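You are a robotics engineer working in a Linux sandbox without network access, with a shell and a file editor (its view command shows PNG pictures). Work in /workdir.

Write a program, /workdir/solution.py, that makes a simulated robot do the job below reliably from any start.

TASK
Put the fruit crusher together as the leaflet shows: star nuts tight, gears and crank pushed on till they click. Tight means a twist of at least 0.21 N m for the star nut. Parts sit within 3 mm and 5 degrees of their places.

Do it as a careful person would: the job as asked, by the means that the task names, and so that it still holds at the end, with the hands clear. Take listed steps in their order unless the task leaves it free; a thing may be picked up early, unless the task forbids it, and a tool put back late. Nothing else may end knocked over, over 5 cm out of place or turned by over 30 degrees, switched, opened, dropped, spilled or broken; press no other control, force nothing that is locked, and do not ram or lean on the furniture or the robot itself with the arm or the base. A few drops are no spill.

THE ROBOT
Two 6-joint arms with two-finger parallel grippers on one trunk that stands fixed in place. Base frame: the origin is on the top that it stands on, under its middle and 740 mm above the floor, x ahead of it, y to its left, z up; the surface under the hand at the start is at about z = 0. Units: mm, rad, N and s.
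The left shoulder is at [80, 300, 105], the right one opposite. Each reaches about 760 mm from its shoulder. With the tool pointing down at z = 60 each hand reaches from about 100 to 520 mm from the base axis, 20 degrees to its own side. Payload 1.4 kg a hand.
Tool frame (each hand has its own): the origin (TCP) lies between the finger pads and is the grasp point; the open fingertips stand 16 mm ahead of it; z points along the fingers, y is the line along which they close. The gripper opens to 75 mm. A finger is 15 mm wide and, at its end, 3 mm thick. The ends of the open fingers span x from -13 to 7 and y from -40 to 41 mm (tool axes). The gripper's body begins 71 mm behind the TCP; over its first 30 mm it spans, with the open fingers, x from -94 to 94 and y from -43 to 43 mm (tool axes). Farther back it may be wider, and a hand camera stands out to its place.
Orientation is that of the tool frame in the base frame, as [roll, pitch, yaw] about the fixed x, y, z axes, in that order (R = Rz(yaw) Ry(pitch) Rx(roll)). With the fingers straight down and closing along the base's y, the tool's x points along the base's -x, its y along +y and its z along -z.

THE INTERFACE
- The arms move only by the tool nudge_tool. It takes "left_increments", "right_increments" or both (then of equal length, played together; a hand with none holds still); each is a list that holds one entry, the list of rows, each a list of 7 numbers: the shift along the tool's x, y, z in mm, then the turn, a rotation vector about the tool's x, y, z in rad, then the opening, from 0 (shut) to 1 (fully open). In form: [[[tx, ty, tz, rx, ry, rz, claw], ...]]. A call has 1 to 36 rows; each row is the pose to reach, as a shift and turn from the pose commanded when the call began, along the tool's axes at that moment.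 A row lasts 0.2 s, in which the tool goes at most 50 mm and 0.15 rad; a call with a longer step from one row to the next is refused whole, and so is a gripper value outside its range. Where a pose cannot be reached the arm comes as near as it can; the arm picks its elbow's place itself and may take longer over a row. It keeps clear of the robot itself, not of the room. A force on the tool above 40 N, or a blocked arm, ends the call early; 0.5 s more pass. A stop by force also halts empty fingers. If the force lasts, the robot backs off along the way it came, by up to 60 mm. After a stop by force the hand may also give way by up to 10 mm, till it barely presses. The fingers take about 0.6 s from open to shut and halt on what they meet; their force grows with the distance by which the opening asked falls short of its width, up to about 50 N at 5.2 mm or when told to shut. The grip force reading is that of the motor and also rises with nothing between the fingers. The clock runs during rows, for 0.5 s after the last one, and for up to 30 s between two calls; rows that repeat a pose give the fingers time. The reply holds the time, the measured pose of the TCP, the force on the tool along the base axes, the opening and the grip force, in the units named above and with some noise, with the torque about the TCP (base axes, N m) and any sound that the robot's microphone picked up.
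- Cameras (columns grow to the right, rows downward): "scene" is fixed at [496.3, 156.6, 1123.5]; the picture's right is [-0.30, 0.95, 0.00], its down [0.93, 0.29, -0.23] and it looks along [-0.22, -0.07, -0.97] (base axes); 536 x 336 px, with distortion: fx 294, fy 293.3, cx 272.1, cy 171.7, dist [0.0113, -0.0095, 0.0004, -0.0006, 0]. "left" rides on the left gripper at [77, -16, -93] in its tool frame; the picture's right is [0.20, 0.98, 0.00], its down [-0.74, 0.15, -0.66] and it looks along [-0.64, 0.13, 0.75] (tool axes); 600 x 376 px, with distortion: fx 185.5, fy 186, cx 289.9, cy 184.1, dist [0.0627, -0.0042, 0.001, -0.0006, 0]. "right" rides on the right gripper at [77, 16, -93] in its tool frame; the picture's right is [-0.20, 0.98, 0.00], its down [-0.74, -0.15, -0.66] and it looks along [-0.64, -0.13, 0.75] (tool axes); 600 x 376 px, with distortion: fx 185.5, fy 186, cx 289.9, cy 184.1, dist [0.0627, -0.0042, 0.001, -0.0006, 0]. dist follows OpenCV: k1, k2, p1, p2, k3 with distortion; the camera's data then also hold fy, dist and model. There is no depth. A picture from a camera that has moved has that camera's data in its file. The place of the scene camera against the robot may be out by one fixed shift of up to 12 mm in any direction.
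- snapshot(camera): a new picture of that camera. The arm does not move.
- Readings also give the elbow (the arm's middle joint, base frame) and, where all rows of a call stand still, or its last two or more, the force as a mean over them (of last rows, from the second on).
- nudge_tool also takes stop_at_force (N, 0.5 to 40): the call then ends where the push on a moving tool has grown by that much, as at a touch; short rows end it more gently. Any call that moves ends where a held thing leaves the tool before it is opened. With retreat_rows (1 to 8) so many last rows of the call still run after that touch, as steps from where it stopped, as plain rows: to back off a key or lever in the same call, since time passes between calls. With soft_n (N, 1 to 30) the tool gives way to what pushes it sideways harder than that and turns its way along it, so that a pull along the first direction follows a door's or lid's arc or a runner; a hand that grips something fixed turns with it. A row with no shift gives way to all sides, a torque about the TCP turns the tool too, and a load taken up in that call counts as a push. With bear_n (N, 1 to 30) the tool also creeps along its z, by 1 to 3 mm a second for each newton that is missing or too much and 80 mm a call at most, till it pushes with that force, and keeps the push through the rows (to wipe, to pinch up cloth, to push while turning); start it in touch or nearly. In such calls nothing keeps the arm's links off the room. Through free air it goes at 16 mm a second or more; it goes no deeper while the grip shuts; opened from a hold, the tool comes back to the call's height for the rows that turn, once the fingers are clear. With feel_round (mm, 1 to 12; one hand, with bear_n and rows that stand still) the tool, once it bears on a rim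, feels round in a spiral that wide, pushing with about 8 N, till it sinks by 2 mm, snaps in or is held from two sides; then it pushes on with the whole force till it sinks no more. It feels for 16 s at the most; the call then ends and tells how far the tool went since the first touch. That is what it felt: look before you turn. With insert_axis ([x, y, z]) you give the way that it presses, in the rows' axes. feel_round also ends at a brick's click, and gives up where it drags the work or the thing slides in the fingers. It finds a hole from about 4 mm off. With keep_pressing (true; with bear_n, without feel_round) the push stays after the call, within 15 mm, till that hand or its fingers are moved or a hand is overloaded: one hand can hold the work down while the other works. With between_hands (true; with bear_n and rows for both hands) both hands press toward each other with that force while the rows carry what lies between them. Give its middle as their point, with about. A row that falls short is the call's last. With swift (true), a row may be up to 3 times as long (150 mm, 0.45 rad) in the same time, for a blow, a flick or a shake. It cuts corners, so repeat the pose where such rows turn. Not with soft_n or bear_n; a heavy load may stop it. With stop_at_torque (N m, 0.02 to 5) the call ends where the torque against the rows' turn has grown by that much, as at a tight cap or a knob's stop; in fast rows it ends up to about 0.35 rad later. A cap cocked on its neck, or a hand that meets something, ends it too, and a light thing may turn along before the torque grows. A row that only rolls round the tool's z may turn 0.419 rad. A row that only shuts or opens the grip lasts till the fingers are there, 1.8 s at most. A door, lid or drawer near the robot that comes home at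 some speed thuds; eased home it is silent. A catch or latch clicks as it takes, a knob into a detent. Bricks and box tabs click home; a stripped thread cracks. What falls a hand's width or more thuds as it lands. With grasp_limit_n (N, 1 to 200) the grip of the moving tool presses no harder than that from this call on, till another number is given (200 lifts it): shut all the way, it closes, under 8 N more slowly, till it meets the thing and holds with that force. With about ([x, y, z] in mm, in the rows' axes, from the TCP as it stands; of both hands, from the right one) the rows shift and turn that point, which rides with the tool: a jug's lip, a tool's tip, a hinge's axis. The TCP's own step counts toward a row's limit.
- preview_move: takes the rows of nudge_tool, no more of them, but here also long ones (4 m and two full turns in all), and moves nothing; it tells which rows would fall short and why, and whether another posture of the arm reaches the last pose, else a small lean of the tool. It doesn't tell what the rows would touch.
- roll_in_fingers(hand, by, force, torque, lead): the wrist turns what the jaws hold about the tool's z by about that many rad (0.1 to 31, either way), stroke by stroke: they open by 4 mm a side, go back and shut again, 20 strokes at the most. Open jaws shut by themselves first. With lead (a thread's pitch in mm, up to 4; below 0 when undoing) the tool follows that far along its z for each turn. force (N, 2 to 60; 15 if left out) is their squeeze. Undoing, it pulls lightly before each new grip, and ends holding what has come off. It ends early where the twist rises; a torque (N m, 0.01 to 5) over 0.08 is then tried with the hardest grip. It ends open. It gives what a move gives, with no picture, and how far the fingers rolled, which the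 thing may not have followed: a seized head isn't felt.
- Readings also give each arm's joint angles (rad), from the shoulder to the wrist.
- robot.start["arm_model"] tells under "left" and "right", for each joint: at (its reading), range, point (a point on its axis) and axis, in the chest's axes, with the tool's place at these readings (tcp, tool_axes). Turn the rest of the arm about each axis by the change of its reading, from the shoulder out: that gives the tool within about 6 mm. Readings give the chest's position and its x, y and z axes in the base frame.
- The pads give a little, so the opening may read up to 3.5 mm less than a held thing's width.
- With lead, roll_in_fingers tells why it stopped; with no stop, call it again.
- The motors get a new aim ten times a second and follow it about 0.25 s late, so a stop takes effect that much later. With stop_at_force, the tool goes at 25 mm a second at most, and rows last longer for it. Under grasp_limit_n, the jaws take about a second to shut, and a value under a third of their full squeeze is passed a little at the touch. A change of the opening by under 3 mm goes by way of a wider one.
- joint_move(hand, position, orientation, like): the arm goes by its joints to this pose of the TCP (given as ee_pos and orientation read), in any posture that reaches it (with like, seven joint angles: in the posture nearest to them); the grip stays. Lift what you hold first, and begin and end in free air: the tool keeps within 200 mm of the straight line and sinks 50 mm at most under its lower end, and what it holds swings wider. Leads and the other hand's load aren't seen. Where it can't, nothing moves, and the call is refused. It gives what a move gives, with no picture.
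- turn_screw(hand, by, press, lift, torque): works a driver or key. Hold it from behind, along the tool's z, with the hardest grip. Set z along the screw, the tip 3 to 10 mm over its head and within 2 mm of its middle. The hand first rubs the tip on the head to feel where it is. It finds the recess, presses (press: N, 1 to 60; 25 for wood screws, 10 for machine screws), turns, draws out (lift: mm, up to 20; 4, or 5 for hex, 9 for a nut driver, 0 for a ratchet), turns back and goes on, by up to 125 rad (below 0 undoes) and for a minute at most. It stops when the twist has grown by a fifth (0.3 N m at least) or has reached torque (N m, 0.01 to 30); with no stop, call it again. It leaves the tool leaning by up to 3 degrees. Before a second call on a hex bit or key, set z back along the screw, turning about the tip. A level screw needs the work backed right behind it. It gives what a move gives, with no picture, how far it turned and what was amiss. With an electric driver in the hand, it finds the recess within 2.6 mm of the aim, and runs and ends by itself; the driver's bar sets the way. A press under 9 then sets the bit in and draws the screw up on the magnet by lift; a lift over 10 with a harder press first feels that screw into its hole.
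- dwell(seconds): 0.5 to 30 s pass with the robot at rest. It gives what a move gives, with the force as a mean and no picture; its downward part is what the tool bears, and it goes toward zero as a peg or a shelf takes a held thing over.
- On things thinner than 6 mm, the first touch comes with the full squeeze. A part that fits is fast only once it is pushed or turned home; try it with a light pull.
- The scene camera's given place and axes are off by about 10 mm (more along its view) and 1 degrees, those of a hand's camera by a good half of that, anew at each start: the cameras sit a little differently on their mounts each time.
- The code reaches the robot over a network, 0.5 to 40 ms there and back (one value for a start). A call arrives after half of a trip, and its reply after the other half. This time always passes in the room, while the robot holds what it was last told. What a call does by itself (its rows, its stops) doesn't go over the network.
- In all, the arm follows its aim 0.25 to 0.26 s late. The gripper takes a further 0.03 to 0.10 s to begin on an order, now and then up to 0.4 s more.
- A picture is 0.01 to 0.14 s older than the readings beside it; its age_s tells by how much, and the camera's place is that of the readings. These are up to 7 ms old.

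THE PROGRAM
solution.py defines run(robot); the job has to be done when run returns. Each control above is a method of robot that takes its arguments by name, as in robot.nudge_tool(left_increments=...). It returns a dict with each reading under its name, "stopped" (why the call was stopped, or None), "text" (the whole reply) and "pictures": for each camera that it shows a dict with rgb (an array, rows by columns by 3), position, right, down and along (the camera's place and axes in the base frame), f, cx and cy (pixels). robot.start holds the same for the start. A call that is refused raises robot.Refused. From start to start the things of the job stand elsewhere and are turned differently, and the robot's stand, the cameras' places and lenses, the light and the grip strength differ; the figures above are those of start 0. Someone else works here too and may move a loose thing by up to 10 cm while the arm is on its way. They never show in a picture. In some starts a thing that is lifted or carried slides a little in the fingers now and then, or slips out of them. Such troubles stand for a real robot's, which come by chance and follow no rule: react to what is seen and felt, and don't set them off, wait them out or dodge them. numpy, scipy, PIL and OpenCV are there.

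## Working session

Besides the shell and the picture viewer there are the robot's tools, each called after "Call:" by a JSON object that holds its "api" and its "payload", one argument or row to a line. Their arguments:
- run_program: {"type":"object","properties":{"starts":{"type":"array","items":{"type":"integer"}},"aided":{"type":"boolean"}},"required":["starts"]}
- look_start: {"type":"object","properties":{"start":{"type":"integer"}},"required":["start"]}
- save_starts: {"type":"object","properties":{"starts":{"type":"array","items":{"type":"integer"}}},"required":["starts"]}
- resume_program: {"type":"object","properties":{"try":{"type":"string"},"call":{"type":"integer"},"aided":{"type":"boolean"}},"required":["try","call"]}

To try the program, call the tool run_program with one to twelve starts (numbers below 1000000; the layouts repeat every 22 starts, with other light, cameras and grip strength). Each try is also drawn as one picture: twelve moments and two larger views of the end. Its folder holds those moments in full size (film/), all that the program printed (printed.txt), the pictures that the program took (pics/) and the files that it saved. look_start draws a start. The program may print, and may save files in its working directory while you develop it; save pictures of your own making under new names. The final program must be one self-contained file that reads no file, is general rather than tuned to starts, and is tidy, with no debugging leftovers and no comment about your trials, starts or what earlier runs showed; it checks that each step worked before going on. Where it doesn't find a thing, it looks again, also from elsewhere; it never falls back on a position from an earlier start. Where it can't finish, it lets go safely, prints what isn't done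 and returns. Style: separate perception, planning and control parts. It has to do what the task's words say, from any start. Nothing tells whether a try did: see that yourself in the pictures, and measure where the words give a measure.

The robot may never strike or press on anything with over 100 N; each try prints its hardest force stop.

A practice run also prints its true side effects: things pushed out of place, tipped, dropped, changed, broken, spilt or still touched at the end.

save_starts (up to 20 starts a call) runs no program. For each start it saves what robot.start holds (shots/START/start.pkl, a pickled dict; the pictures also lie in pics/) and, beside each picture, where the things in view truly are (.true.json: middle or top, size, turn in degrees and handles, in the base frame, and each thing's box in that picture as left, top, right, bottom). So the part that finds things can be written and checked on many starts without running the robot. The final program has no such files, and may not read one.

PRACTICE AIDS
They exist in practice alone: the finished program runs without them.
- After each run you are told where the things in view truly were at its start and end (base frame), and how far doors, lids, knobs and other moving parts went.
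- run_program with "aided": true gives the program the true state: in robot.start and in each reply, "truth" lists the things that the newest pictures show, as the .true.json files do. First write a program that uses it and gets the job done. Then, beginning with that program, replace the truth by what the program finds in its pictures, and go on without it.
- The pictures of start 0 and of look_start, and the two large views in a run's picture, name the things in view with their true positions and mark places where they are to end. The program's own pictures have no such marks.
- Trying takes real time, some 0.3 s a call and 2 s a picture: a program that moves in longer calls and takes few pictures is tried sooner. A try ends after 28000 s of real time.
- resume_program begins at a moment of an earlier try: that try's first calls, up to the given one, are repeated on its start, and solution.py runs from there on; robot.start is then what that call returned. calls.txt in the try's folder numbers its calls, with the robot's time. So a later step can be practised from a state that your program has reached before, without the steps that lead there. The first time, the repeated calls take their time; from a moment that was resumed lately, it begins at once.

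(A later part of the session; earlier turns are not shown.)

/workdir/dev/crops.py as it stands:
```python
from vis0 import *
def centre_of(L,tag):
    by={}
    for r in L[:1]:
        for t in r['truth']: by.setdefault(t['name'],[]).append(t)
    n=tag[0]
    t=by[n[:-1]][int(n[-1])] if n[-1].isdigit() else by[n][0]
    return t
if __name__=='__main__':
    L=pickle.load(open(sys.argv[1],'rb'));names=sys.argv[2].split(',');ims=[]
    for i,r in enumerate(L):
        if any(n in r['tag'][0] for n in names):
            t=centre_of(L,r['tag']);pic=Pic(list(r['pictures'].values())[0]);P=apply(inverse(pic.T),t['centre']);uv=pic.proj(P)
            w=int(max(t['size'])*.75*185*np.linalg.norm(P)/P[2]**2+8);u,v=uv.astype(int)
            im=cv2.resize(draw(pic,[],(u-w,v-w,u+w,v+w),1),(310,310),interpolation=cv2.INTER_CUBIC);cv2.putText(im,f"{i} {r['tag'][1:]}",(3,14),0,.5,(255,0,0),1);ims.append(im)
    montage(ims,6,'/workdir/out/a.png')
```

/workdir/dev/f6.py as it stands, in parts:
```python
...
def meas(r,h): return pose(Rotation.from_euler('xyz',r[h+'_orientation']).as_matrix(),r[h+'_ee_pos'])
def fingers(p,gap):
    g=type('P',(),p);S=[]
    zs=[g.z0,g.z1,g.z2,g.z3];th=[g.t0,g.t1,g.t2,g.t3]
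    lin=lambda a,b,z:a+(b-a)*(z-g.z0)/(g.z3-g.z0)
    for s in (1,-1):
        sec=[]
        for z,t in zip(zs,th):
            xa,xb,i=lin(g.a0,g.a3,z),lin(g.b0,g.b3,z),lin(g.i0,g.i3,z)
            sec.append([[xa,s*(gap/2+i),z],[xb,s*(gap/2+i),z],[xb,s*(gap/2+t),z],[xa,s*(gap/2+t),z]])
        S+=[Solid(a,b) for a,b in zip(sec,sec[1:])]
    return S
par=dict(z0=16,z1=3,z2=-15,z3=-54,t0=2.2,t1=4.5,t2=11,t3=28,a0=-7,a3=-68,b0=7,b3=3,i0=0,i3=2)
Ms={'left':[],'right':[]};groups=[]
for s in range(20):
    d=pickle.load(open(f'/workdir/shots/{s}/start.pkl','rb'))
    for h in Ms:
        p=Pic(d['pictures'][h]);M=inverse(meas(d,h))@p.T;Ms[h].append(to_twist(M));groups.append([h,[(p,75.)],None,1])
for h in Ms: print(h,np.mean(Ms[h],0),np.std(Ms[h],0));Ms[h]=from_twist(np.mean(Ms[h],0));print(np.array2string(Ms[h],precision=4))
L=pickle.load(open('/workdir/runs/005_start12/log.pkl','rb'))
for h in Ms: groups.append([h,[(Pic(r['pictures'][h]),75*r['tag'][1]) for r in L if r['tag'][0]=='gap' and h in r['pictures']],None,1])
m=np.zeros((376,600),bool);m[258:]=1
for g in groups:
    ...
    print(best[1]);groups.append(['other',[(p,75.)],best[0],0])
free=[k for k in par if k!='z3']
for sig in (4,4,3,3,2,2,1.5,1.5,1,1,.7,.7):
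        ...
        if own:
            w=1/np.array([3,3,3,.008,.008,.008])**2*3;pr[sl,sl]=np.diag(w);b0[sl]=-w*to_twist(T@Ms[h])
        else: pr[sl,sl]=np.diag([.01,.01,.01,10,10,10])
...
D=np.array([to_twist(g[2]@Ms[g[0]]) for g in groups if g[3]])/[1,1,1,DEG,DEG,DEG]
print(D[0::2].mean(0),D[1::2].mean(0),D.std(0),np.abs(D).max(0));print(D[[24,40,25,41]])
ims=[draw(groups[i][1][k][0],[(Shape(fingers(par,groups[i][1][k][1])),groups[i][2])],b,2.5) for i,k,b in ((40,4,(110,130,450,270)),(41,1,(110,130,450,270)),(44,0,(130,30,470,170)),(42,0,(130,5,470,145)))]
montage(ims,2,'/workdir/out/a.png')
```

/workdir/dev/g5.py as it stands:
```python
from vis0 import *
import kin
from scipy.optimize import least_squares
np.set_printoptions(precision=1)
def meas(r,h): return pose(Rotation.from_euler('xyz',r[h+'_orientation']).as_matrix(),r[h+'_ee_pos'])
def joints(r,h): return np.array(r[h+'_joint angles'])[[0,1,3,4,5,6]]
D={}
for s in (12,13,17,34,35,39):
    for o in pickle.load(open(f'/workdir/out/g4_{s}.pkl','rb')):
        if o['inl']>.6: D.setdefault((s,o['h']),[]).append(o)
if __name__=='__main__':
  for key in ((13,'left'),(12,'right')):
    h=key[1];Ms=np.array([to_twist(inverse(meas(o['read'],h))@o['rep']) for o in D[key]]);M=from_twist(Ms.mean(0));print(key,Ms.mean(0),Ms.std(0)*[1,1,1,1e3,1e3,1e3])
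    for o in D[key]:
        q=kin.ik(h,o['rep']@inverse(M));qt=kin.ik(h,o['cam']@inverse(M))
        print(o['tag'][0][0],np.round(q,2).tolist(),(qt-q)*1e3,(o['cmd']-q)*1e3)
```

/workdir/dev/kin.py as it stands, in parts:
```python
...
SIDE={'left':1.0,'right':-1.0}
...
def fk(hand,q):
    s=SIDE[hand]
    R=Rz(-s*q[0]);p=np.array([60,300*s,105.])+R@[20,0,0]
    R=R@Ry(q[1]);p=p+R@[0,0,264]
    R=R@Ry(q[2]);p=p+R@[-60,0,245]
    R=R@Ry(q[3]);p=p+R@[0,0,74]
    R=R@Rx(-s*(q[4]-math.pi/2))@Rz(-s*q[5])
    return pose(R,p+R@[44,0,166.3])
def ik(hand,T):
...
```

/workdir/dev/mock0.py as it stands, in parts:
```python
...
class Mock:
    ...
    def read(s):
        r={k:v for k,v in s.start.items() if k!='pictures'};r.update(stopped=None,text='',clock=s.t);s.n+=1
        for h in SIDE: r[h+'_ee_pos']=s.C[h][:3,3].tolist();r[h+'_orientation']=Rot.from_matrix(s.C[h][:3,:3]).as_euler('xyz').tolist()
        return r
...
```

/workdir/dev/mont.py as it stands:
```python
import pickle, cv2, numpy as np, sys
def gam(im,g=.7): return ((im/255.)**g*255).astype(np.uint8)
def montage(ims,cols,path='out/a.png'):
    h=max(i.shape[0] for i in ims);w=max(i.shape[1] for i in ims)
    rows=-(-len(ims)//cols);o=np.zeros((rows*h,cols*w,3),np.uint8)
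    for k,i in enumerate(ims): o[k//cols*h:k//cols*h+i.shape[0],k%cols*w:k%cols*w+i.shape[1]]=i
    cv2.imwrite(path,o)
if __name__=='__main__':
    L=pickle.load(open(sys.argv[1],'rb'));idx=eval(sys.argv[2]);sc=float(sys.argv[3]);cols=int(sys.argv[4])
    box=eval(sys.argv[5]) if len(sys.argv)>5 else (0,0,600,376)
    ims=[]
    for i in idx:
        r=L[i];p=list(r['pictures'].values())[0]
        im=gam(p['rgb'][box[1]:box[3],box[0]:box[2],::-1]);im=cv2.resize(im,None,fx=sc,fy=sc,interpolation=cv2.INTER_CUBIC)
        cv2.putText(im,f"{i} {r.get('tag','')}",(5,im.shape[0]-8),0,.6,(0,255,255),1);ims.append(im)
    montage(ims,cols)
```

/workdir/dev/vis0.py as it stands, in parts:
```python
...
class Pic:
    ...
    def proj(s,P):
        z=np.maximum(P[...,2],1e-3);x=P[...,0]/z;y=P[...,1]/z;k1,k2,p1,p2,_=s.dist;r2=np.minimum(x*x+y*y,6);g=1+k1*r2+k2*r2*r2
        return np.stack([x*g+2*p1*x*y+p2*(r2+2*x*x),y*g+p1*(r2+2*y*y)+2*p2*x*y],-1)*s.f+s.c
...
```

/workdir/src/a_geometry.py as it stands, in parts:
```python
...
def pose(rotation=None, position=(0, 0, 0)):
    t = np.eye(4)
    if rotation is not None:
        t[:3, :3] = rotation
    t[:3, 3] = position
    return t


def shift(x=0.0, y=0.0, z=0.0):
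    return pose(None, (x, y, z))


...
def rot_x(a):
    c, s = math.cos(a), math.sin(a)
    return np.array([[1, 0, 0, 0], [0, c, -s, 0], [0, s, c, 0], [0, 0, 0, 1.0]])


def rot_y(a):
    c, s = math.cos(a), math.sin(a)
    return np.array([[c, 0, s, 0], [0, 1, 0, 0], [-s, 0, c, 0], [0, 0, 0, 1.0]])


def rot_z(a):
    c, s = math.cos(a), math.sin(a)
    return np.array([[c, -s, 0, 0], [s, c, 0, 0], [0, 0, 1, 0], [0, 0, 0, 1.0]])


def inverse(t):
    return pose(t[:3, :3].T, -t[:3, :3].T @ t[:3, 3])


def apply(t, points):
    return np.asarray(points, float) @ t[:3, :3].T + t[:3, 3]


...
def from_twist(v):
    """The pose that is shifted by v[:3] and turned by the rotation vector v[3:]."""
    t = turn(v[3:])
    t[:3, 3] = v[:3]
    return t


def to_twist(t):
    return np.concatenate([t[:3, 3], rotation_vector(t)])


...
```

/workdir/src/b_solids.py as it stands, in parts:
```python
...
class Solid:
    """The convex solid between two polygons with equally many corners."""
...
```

```bash
cd /workdir/dev; export OMP_NUM_THREADS=1 OPENBLAS_NUM_THREADS=1; cat > g6.py <<'E'
from g5 import *
np.set_printoptions(precision=2)
def chain(h,q):
    s=kin.SIDE[h];T=shift(60,300*s,105);out=[]
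    for off,rot,ax in ((0,rot_z(-s*q[0]),-s*Z),([20,0,0],rot_y(q[1]),Y),([0,0,264],rot_y(q[2]),Y),([-60,0,245],rot_y(q[3]),Y),([0,0,74],rot_x(-s*(q[4]-PI/2)),-s*X),(0,rot_z(-s*q[5]),-s*Z)):
        T=T@pose(None,off)@rot;out.append((T,T[:3,:3]@ax))
    return out
MASS=((1,(0,0,132),1.24),(2,(-50,0,125),.85),(3,(-40,0,50),.46),(4,(0,0,0),.35),(5,(5,0,75),.75))
def grav(h,q):
    c=chain(h,q);tau=np.zeros(6)
    for k,p,m in MASS:
        P=apply(c[k][0],p)
        for j in range(k+1): tau[j]+=np.cross(P-c[j][0][:3,3],[0,0,-9.81*m])@c[j][1]/1000
    return tau
data={}
for key,os_ in D.items():
    h=key[1];M=from_twist(np.array([to_twist(inverse(meas(o['read'],h))@o['rep']) for o in os_]).mean(0));rows=[]
    for o in os_:
        q=kin.ik(h,o['rep']@inverse(M));rows.append((q,o['cam'],grav(h,q),o['cmd']-q))
    data[key]=(M,rows)
BAND=np.array([5,13,10,8,8,7])*1e-3
def fit(key,terms,show=False):
    h=key[1];M,rows=data[key]
    sd=dict(off=[.03]*6,mount=[4,4,4,.015,.015,.015],grav=[1e-6,.01,.01,.03,.05,.1],back=[.01]*6,gain=[.02]*6,base=[4,4,4,.01,.01,.01],sg=[1e-6,.01,.01,.01,.01,.01],sin=[.01]*6,cos=[.01]*6,lag=[1]*6)
    S=np.concatenate([sd[t] for t in terms])
    def res(x):
        p={t:np.zeros(6) for t in sd};p.update({t:(x*S)[6*i:6*i+6] for i,t in enumerate(terms)});R=[]
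        B=shift(60,300*kin.SIDE[h],0);B=B@from_twist(p['base'])@inverse(B)
        for q,cam,g,lag in rows:
            d=p['off']+p['grav']*g-p['back']*np.clip(lag/BAND*2,-1,1)+p['gain']*(q-[.7,0,1.6,1.1,1.57,0])+p['sg']*np.tanh(g/.05)+p['sin']*np.sin(q)+p['cos']*np.cos(q)-p['lag']*lag
            C=B@kin.fk(h,q+d)@M@from_twist(p['mount'])
            E=inverse(C@shift(0,-100,200))@cam@shift(0,-100,200);R.append(to_twist(E)*[1,1,1,200,200,200])
        return np.array(R)
    r=least_squares(lambda x:np.r_[res(x).ravel()/.5,x],np.zeros(len(S)),loss='soft_l1');R=res(r.x)
    return r.x*S,R
if __name__=='__main__':
  for terms in (('off','mount'),('off','mount','back'),('off','mount','back','grav'),('off','mount','back','grav','base'),('off','mount','back','grav','gain'),('off','mount','back','grav','sg'),('off','mount','back','grav','gain','base','sg','sin','cos')):
    out=[fit(k,terms) for k in data];R=np.vstack([o[1] for o in out]);print(terms,np.sqrt((R**2).mean(0)),np.median(np.abs(R),0)*1.48)
    if terms[-1] in('grav',):
        for k,o in zip(data,out): print(k,np.round(o[0]*np.r_[[1e3]*6,1,1,1,[1e3]*15],1).tolist())
E
time python g6.py
```

```text
('off', 'mount') [1.16 1.65 1.31 1.31 1.16 1.1 ] [0.91 1.34 1.27 0.87 0.99 0.99]
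('off', 'mount', 'back') [1.09 1.54 1.25 1.26 1.06 1.  ] [0.78 1.19 1.08 0.87 0.92 0.71]
('off', 'mount', 'back', 'grav') [0.97 1.36 1.12 1.24 0.94 0.99] [0.76 0.93 0.84 0.83 0.73 0.66]
(12, 'left') [37.9, -26.7, 60.3, -50.1, 36.2, 14.6, -2.1, 4.5, -7.7, -7.7, 4.9, 4.2, 2.1, 0.3, 1.7, 1.5, 0.7, 0.9, -0.0, 1.8, -6.3, 11.8, 17.6, -135.7]
(12, 'right') [-14.3, 7.9, -4.0, 21.2, -9.6, 31.8, -4.5, 6.5, -8.8, 2.3, -3.6, 16.5, 1.4, -0.4, -0.1, 0.9, -0.8, 1.0, -0.0, 0.1, -0.1, 3.4, 20.3, 3.6]
(13, 'left') [17.0, -24.2, 52.5, -54.4, -0.0, -2.3, -0.6, 8.0, 1.0, 8.6, 3.8, 5.1, 1.3, 0.7, 0.8, 0.1, -1.1, -0.7, 0.0, 3.8, -3.5, 13.1, -5.3, 43.1]
(13, 'right') [32.8, -16.8, 13.1, -30.8, 59.9, -5.4, -1.3, 2.2, -3.7, -13.5, -7.6, -5.2, 2.3, -0.4, 0.7, -0.4, 0.4, 1.1, 0.0, 2.3, 0.2, 7.0, 0.4, 156.4]
(17, 'left') [-9.7, 23.5, -35.5, 45.8, 20.6, -26.1, -1.9, -6.4, -9.6, 1.6, -0.7, 15.5, 3.8, 1.2, 1.0, 0.7, 1.7, 1.9, -0.0, -0.2, 0.6, 13.9, 21.1, -80.9]
(17, 'right') [9.5, -12.6, 3.0, -13.5, 26.9, 18.8, 0.3, 1.8, -4.8, -7.9, 0.3, 5.0, 2.0, 0.3, 0.9, 1.0, -0.1, 0.8, -0.0, 1.2, 1.3, 8.3, 12.4, -44.4]
(34, 'left') [26.4, -53.9, 2.8, -37.4, 28.1, 23.6, -5.9, 3.4, -3.5, 3.9, 11.1, 11.6, 0.2, 1.8, 1.6, 1.2, -3.1, -0.2, -0.0, 4.2, 3.8, 9.8, 46.7, -158.9]
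(34, 'right') [-10.3, 9.9, 23.8, 3.8, -2.5, 47.3, 6.3, 2.2, -8.8, -1.7, -0.8, -0.2, 3.5, 0.8, 1.2, 0.7, 2.4, -0.1, -0.0, 0.5, -3.3, 9.3, -21.8, -15.6]
(35, 'left') [18.3, -29.2, 6.7, -71.7, 8.1, 3.4, -1.6, 3.6, -17.1, 4.5, -3.7, -0.7, 2.4, 3.2, 1.4, 0.0, 0.7, 1.4, 0.0, 3.2, 9.6, 15.5, -22.5, -262.2]
(35, 'right') [32.3, -21.6, -48.4, -13.6, 63.9, 4.5, 5.3, -0.6, -4.5, -2.9, -6.5, -17.4, 2.8, 1.6, 3.3, 1.9, 1.4, -0.2, 0.0, 3.5, 9.7, -1.8, 4.6, 2.1]
(39, 'left') [-3.0, 37.0, -43.9, 41.4, 23.5, -31.2, -8.6, -10.2, 2.3, -13.7, -6.0, 16.0, 3.1, 2.2, 1.4, 0.1, 1.8, 2.4, -0.0, -2.3, 2.7, 8.4, 12.9, 135.9]
(39, 'right') [15.4, -7.6, 11.8, -16.5, 33.6, 19.0, 0.9, -3.2, -13.6, 0.5, 1.0, 3.4, 2.2, 0.6, 0.7, 1.0, 2.3, 2.7, -0.0, 0.0, 1.8, 2.5, 3.4, 148.7]
('off', 'mount', 'back', 'grav', 'base') [0.38 0.46 0.55 0.59 0.56 0.44] [0.33 0.34 0.44 0.35 0.39 0.3 ]
('off', 'mount', 'back', 'grav', 'gain') [0.85 1.15 1.11 1.15 0.95 0.91] [0.68 0.74 0.72 0.76 0.65 0.54]
('off', 'mount', 'back', 'grav', 'sg') [0.94 1.34 1.05 1.32 0.92 1.  ] [0.67 0.87 0.81 0.78 0.69 0.63]
('off', 'mount', 'back', 'grav', 'gain', 'base', 'sg', 'sin', 'cos') [0.35 0.42 0.5  0.56 0.46 0.41] [0.28 0.3  0.44 0.34 0.32 0.31]
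real	1m43.078s
user	1m42.946s
sys	0m0.092s
```

```bash
cd /workdir/dev; export OMP_NUM_THREADS=1 OPENBLAS_NUM_THREADS=1; cat > g7.py <<'E'
from g6 import *
for terms in (('off','mount','base','back','grav'),('off','mount','base','back'),('off','mount','base')):
    out=[fit(k,terms) for k in data];R=np.vstack([o[1] for o in out]);print(terms,np.sqrt((R**2).mean(0)),np.median(np.abs(R),0)*1.48)
    if terms[-1] in('grav',):
        for k,o in zip(data,out):
            x=np.round(o[0]*np.r_[[1e3]*6,1,1,1,[1e3]*3,1,1,1,[1e3]*15],1);print(k,' | '.join(' '.join(f'{v:g}' for v in x[6*i:6*i+6]) for i in range(5)))
print(data[(12,'left')][1][0][2],data[(12,'left')][1][5][2])
E
time python g7.py
```

```text
('off', 'mount', 'base', 'back', 'grav') [0.38 0.46 0.55 0.59 0.56 0.44] [0.33 0.34 0.44 0.35 0.39 0.3 ]
(12, 'left') 5.5 4.9 -3 -39.2 18.6 -5.4 | -0.8 3.2 -4.2 -4.3 -1.6 2.2 | -8.7 0.1 1.7 5.6 -13.8 -0.6 | 2.8 -0.1 -0.3 0.1 1.4 1.5 | -0 0.8 0.9 5.4 15.9 -61.9
(12, 'right') -5.4 7.4 -2.3 17.5 -13.2 43.5 | -4.3 6.1 -8.4 1.6 -4.9 15.8 | 6.3 -1.8 0.9 2 -15.8 -0.6 | 2.3 0.2 0.2 0.6 0.2 1 | -0 0.6 1.8 2.4 34.9 10.6
(13, 'left') -1.8 21.1 -2.5 -30.8 -10.5 -11 | 1.7 1.6 5 -1.5 -2.6 -2.8 | -5.1 1.6 -0.2 6.4 -23.3 0.2 | 3.4 0.1 0.2 0.2 1.5 1.1 | 0 -0.1 0.5 3.3 12.1 -67.5
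(13, 'right') 11 3.3 7.2 -29.1 40.2 -13.6 | -2.7 2.9 -2.2 -11.4 -2.2 -0.8 | -2.5 1.5 -0.3 -1.8 -22.5 1.1 | 2.6 0.5 0.3 0.2 0.8 1.7 | -0 1.2 1 7.7 17.9 -45.3
(17, 'left') -1.1 8.4 -8.7 43.6 12.7 -16.8 | -1.5 -2.5 -14.9 1.3 0.6 11.9 | 10.1 -1.8 -3.7 4 -16.1 0.1 | 3.6 0.8 0.5 0.3 1.5 1.3 | -0 0.7 0.5 6.5 31 1.3
(17, 'right') 5.9 -1.6 10.4 -18.1 20.1 18.8 | 0 1 -3.3 -7.1 0.3 5.8 | 1.5 -0.4 2.3 3 -15.2 0.7 | 2.4 0.3 0.2 0.7 0.5 0.7 | -0 1.4 0.8 10.5 25.1 -5.7
(34, 'left') 4 7.4 -17.2 -27.3 17.7 11.4 | -4.8 1.5 -3.1 2.5 9 14.3 | -7.7 -0.9 0.4 -2.6 -19.1 -0.5 | 1.9 0.4 0.1 0.7 -0.3 0.5 | -0 1.9 0.9 7.8 39.2 1
(34, 'right') -1.9 16.2 8.1 7.1 -6.2 55.7 | 6 0.1 -6.6 -1.4 -1.3 -0.3 | 5.2 -1.8 0.1 7.9 -15.1 -0.2 | 3.3 0.6 1 0.7 1.8 0.4 | -0 1 -0.4 11.2 3.7 8.2
(35, 'left') -5.3 12.7 -2.9 -43.1 -9.9 -10 | 0.3 -4.2 -9.5 4.8 -9.2 -3.8 | -3.8 0.6 1.5 -0.5 -31.4 0.6 | 2.7 0.7 0.6 0.1 0.7 1.2 | -0 1.5 3.2 12.2 24.4 -88.6
(35, 'right') 11.5 2.9 -4.5 -19.8 39.6 -2 | 4.3 -0.4 -4.8 -3.2 -2.8 -13.8 | 1 2.9 -0.3 0.8 -27.5 1.2 | 3.2 0.7 1 1.2 1.1 1.5 | 0 1.5 3.3 1 25.5 5.6
(39, 'left') -1.5 3.5 10.3 37.9 15.3 -26.3 | -8.7 -7 -0.1 -12.9 -5.7 14.8 | 8.1 -2.3 -1.8 6.5 -10 0.2 | 2.8 2.2 0.6 -0.4 1.7 2.9 | -0 0.2 -2 5.5 13.5 50
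(39, 'right') 6.2 5.8 6.5 -14.9 20.7 16.1 | 0.2 -5.8 -10.5 1.4 0.6 4 | 0.1 -2.1 2.1 0.8 -15.6 0.7 | 2.3 0.4 0.3 0.4 1.2 1.8 | -0 0.4 0.9 6.8 22.8 75.6
('off', 'mount', 'base', 'back') [0.4  0.5  0.65 0.6  0.65 0.5 ] [0.3  0.38 0.48 0.45 0.49 0.45]
('off', 'mount', 'base') [0.61 0.71 0.75 0.61 0.74 0.66] [0.51 0.63 0.48 0.52 0.63 0.62]
[0.   8.23 5.06 0.68 0.18 0.01] [ 0.    4.58  5.52  0.64  0.21 -0.01]
real	0m35.999s
user	0m35.819s
sys	0m0.092s
```

```bash
cd /workdir/dev
python - <<'E'
from vis0 import *
L=pickle.load(open('/workdir/runs/005_start12/log.pkl','rb'))
def crop(i,b,sc):
    p=list(L[i]['pictures'].values())[0]['rgb'];return cv2.resize(gam(p[b[1]:b[3],b[0]:b[2],::-1],.5),None,fx=sc,fy=sc,interpolation=cv2.INTER_CUBIC)
montage([crop(11,(110,120,460,290),2),crop(3,(110,120,460,290),2),crop(73,(200,30,400,127),3.5),crop(71,(200,20,400,117),3.5),crop(75,(200,20,400,117),3.5),crop(72,(200,20,400,117),3.5)],2,'/workdir/out/a.png')
E
```

```text
(no output)
```

View /workdir/out/a.png

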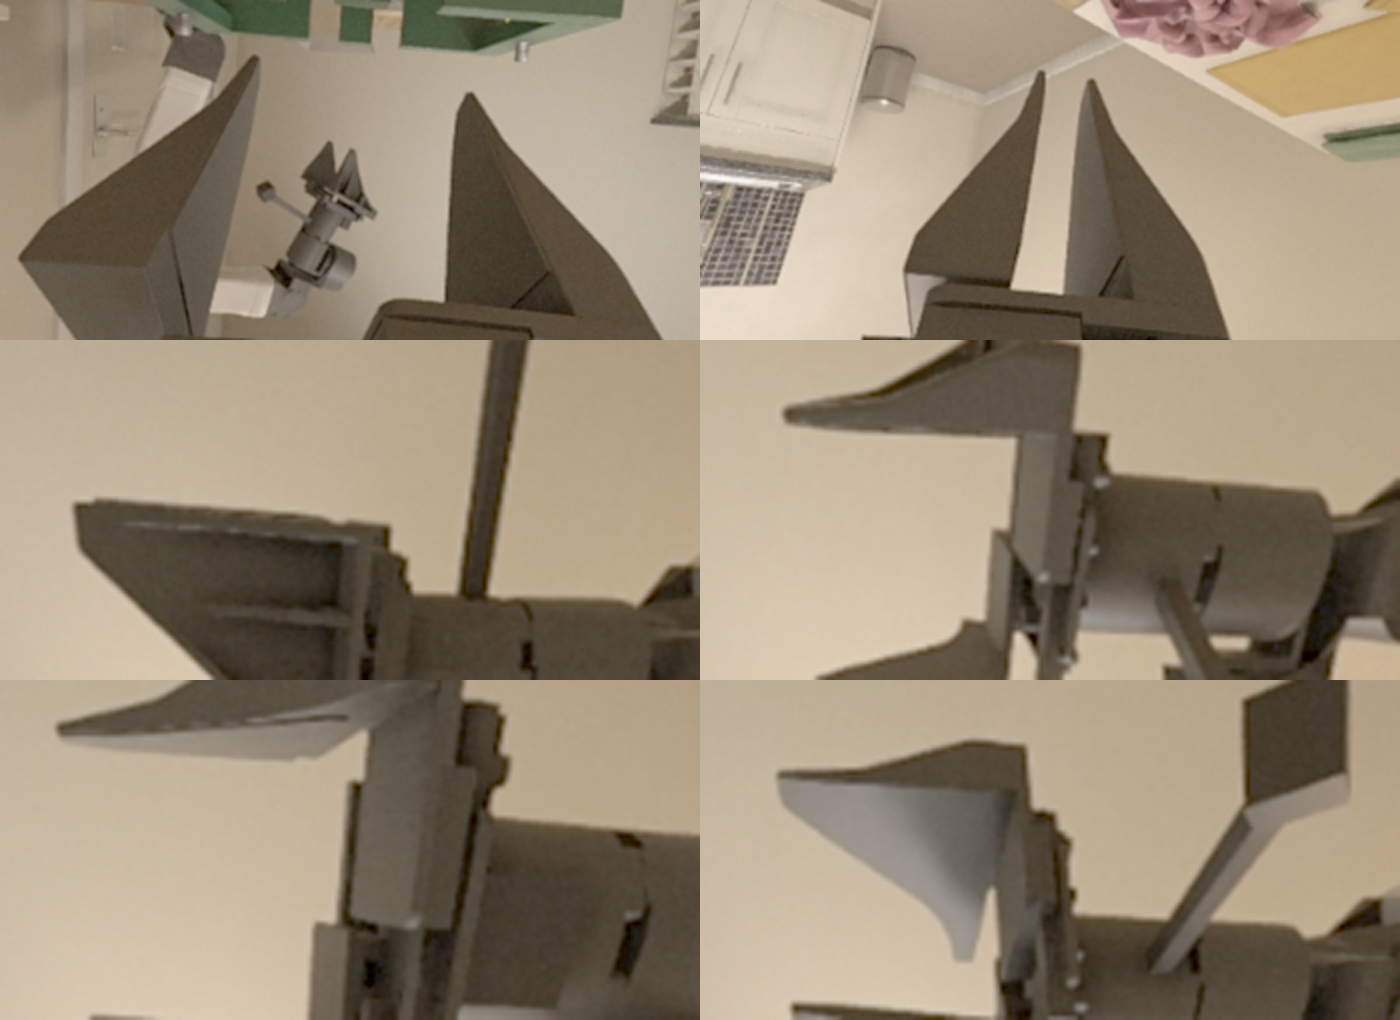

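```bash
cd /workdir/dev; export OMP_NUM_THREADS=1 OPENBLAS_NUM_THREADS=1; python - <<'E'
s=open('f6.py').read()
a=s.index('def fingers');b=s.index('Ms={')
s=s[:a]+'''def fingers(p,gap):
    g=type('P',(),p);S=[]
    zs=[16,4,-5,-12,-35,g.z3];th=[g.t0,g.t1,g.t2,g.t3,g.t4,g.t5];xa=[g.a0,g.a1,g.a2,g.a3,g.a4,g.a5]
    lin=lambda a,b,z:a+(b-a)*(z-16)/(-58-16)
    for s in (1,-1):
        sec=[]
        for z,t,a in zip(zs,th,xa):
            xb,i=lin(g.b0,g.b3,z),lin(g.i0,g.i3,z)
            sec.append([[a,s*(gap/2+i),z],[xb,s*(gap/2+i),z],[xb,s*(gap/2+t),z],[a,s*(gap/2+t),z]])
        S+=[Solid(a,b) for a,b in zip(sec,sec[1:])]
    return S
class FShape(Shape):
    def _is_crease(self,points,directions,normals): return (np.abs(directions[:,2])>.3)|(points[:,2]>15.9)|((points[:,2]<-50)&(points[:,0]>2))
Shape=FShape
par=dict(z3=-58,t0=2.5,t1=4.8,t2=7,t3=9.5,t4=20,t5=29,a0=-6,a1=-17,a2=-26,a3=-33,a4=-55,a5=-76,b0=7,b3=5,i0=0,i3=2)
'''+s[b:]
s=s.replace("free=[k for k in par if k!='z3']","free=list(par)").replace("for h in Ms: print(h,np.mean(Ms[h],0),np.std(Ms[h],0));Ms[h]=from_twist(np.mean(Ms[h],0));print(np.array2string(Ms[h],precision=4))","for h in Ms: Ms[h]=from_twist(np.mean(Ms[h],0))")
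s=s.replace("m=np.zeros((376,600),bool)","""for st in (12,13,17,34,35,39):
    LL=pickle.load(open(f'/workdir/runs/008_start{st}/log.pkl','rb'))[0]
    for h in Ms: groups.append([h,[(Pic(r['pictures'][h]),75.) for r in LL if h in r['pictures']][::4],None,1])
m=np.zeros((376,600),bool)""").replace("np.array([3,3,3,.008,.008,.008])**2*3","np.array([4,4,6,.008,.008,.008])**2*.5")
s=s.replace("print(D[[24,40,25,41]])","print(D[[24,40,25,41]]);print(np.round(-D[42:54]*[1,1,1,17.45,17.45,17.45],1))").replace("(44,0,(130,30,470,170)),(42,0,(130,5,470,145))","(56,0,(130,30,470,170)),(54,0,(130,5,470,145))")
open('f7.py','w').write(s)
E
time python f7.py
```

```text
0.46942198847321537
0.5997934920581245
0.8362972473525658
0.4706085150929437
0.6995480243008461
{'z3': -60.73, 't0': 2.88, 't1': 5.05, 't2': 6.54, 't3': 8.25, 't4': 17.91, 't5': 28.6, 'a0': -3.59, 'a1': -17.32, 'a2': -25.48, 'a3': -31.68, 'a4': -52.06, 'a5': -96.5, 'b0': 5.82, 'b3': 5.74, 'i0': -0.41, 'i3': 3.75} 0.8783371090274973
[-0.6    0.422 -0.861 -0.014 -0.12  -0.08 ] [ 0.877 -0.443  0.823 -0.049 -0.122  0.011] [3.925 3.004 6.35  0.39  0.312 0.366] [ 9.513  7.263 14.759  0.912  0.928  0.806]
[[ 0.672 -1.838  1.682  0.058  0.202 -0.333]
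 [ 0.62  -1.374  1.15   0.197  0.206 -0.353]
 [ 4.077 -6.252  7.422 -0.264  0.218 -0.762]
 [ 4.327 -5.86   7.603 -0.102  0.126 -0.725]]
[[ -0.6   1.7  -1.4  -0.7  -3.6   6.4]
 [ -4.5   6.1  -7.1   4.5  -1.4  11.9]
 [  1.8   0.1   7.2   2.8  -2.2   0.3]
 [ -3.5   1.8  -0.3 -11.8   3.5  -6.2]
 [ -3.3  -4.1 -12.1   2.7  10.4   2.4]
 [ -0.8   1.2  -2.7  -5.5   7.6  -2.1]
 [ -5.8   1.6  -3.3   1.6  16.2   5.3]
 [  7.8  -1.   -3.2   7.   -7.2   3.6]
 [ -0.2  -5.5  -8.3   6.8  -5.6  -4.4]
 [  4.9  -1.4  -2.4   2.2  -4.4 -12.6]
 [ -9.5  -7.3   2.3  -5.5  -2.2  14.1]
 [ -1.   -6.1  -8.4   7.6   8.6  -7.6]]
real	0m23.212s
user	0m21.040s
sys	0m1.948s
```

```bash
cd /workdir/dev; export OMP_NUM_THREADS=1 OPENBLAS_NUM_THREADS=1
cat f5.py; python - <<'E'
import json
for s in range(20):
    T=json.load(open(f'/workdir/shots/{s}/pics/000_scene.true.json'))['things']
    print(s,[(t['name'][:7],t['centre'],t['tilt']) for t in T if t.get('tilt',0)>1 and 'roller' not in t['name'] and not(t['name']=='crank' and t['tilt']==14)])
from vis0 import *
L=pickle.load(open('/workdir/runs/005_start12/log.pkl','rb'))
from crops import centre_of
ims=[]
for i in (34,35,36,37,38,39,14,16,30,33,21,27):
    r=L[i];p=Pic(list(r['pictures'].values())[0]);n=r['tag'][0];c=np.array(centre_of(L,r['tag'])['centre'],float)
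    if 'roller' in n: c[1]+=50
    P=apply(inverse(p.T),c);uv=p.proj(P);w=int(185*(50 if n=='crank' else 32)/P[2])
    ims.append(cv2.resize(cv2.getRectSubPix(gam(p.rgb[:,:,::-1],.6),(2*w,2*w),tuple(map(float,uv))),(300,300),interpolation=cv2.INTER_CUBIC))
montage(ims,4,'/workdir/out/a.png')
E
```

```text
from f4 import *
L0=pickle.load(open('/workdir/runs/004_start0/log.pkl','rb'))
ex=lambda n,idx:[(L0[i],centre_of(L0[i:],(n,))) for i in idx]
R=(3,3,2,2,2,1.5,1.5,1,1,1,.7,.7)
rp=lambda off:lambda t:shift(*t['centre'])@rot_x(-PI/2)@shift(0,0,off)
ims=job('long-shafted roller',roller,dict(R=19.5,b=47,e0=67,e1=107,r=5,rr=6,c0=66,c1=67.5),('e0','e1'),rp(-20),[13,17],R,1.5,ex('long-shafted roller',[0,10]))
ims+=job('short-shafted roller',roller,dict(R=19.5,b=47,e0=67,e1=88,r=5,rr=6,c0=66,c1=67.5),('e0','e1'),rp(-10.5),[15,18],R,1.5,ex('short-shafted roller',[12]))
cp=lambda t:shift(*t['centre'])@rot_z(t['yaw']*DEG)@rot_y(14*DEG)@shift(-28,0,-31)
ims+=job('crank',crank,dict(r=11,h=15,a0=11,a1=67,w=9,h1=22,k0=6.5,k1=9,k2=9,k3=6,l=58,z1=30,z2=56,H=62),('H',),cp,[34,37,38,18,14,10],R,1.5)
ims+=job('pulp dish',dish,dict(a=46,b=65,a0=44,b0=63,t=2.5,r=7,H=36),('b',),lambda t:place(t,(0,0,-18)),[50,51,52,53,6],R,2,ex('pulp dish',[0]))
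ims+=job('hopper',hopper,dict(a0=44,b0=33,pa=62,pb=107,tp=2,t=2.5,H=68,a=69,b=57,hr=4.5,hy=95),('pb','H'),lambda t:place(t,(0,0,-34)),[54,55,50],R,3,ex('hopper',[27,28,0]))
montage(ims,6,'/workdir/out/a.png')
0 [('white g', [502.0, 171.0, 19.0], 31), ('star nu', [211.0, 461.0, 12.0], 3)]
1 [('white g', [158.0, 203.0, 19.0], 30), ('black g', [503.0, 144.0, 19.0], 30)]
2 [('bearing', [525.0, 55.0, 9.0], 90), ('black g', [501.0, 210.0, 20.0], 34)]
3 [('bearing', [147.0, -28.0, 9.0], 90), ('star nu', [216.0, 576.0, 12.0], 180)]
4 [('white g', [502.0, 95.0, 19.0], 31)]
5 [('white g', [502.0, 149.0, 20.0], 32), ('black g', [515.0, 317.0, 16.0], 18)]
6 [('bearing', [524.0, -46.0, 9.0], 90), ('star nu', [353.0, 572.0, 15.0], 94)]
7 []
8 []
9 [('black g', [515.0, 215.0, 16.0], 18)]
10 [('white g', [502.0, 141.0, 20.0], 32), ('star nu', [249.0, 412.0, 12.0], 3)]
11 [('bearing', [528.0, 32.0, 13.0], 90), ('white g', [501.0, 232.0, 20.0], 33)]
12 []
13 []
14 [('bearing', [142.0, 7.0, 9.0], 90), ('crank', [121.0, 478.0, 11.0], 88)]
15 [('crank', [206.0, 472.0, 17.0], 88)]
16 [('bearing', [519.0, -77.0, 9.0], 90), ('black g', [509.0, 233.0, 17.0], 22)]
17 [('bearing', [525.0, -232.0, 9.0], 90), ('white g', [511.0, 125.0, 17.0], 21)]
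18 [('star nu', [507.0, 514.0, 14.0], 69), ('star nu', [98.0, 441.0, 12.0], 180)]
19 [('bearing', [533.0, 208.0, 9.0], 90)]
```

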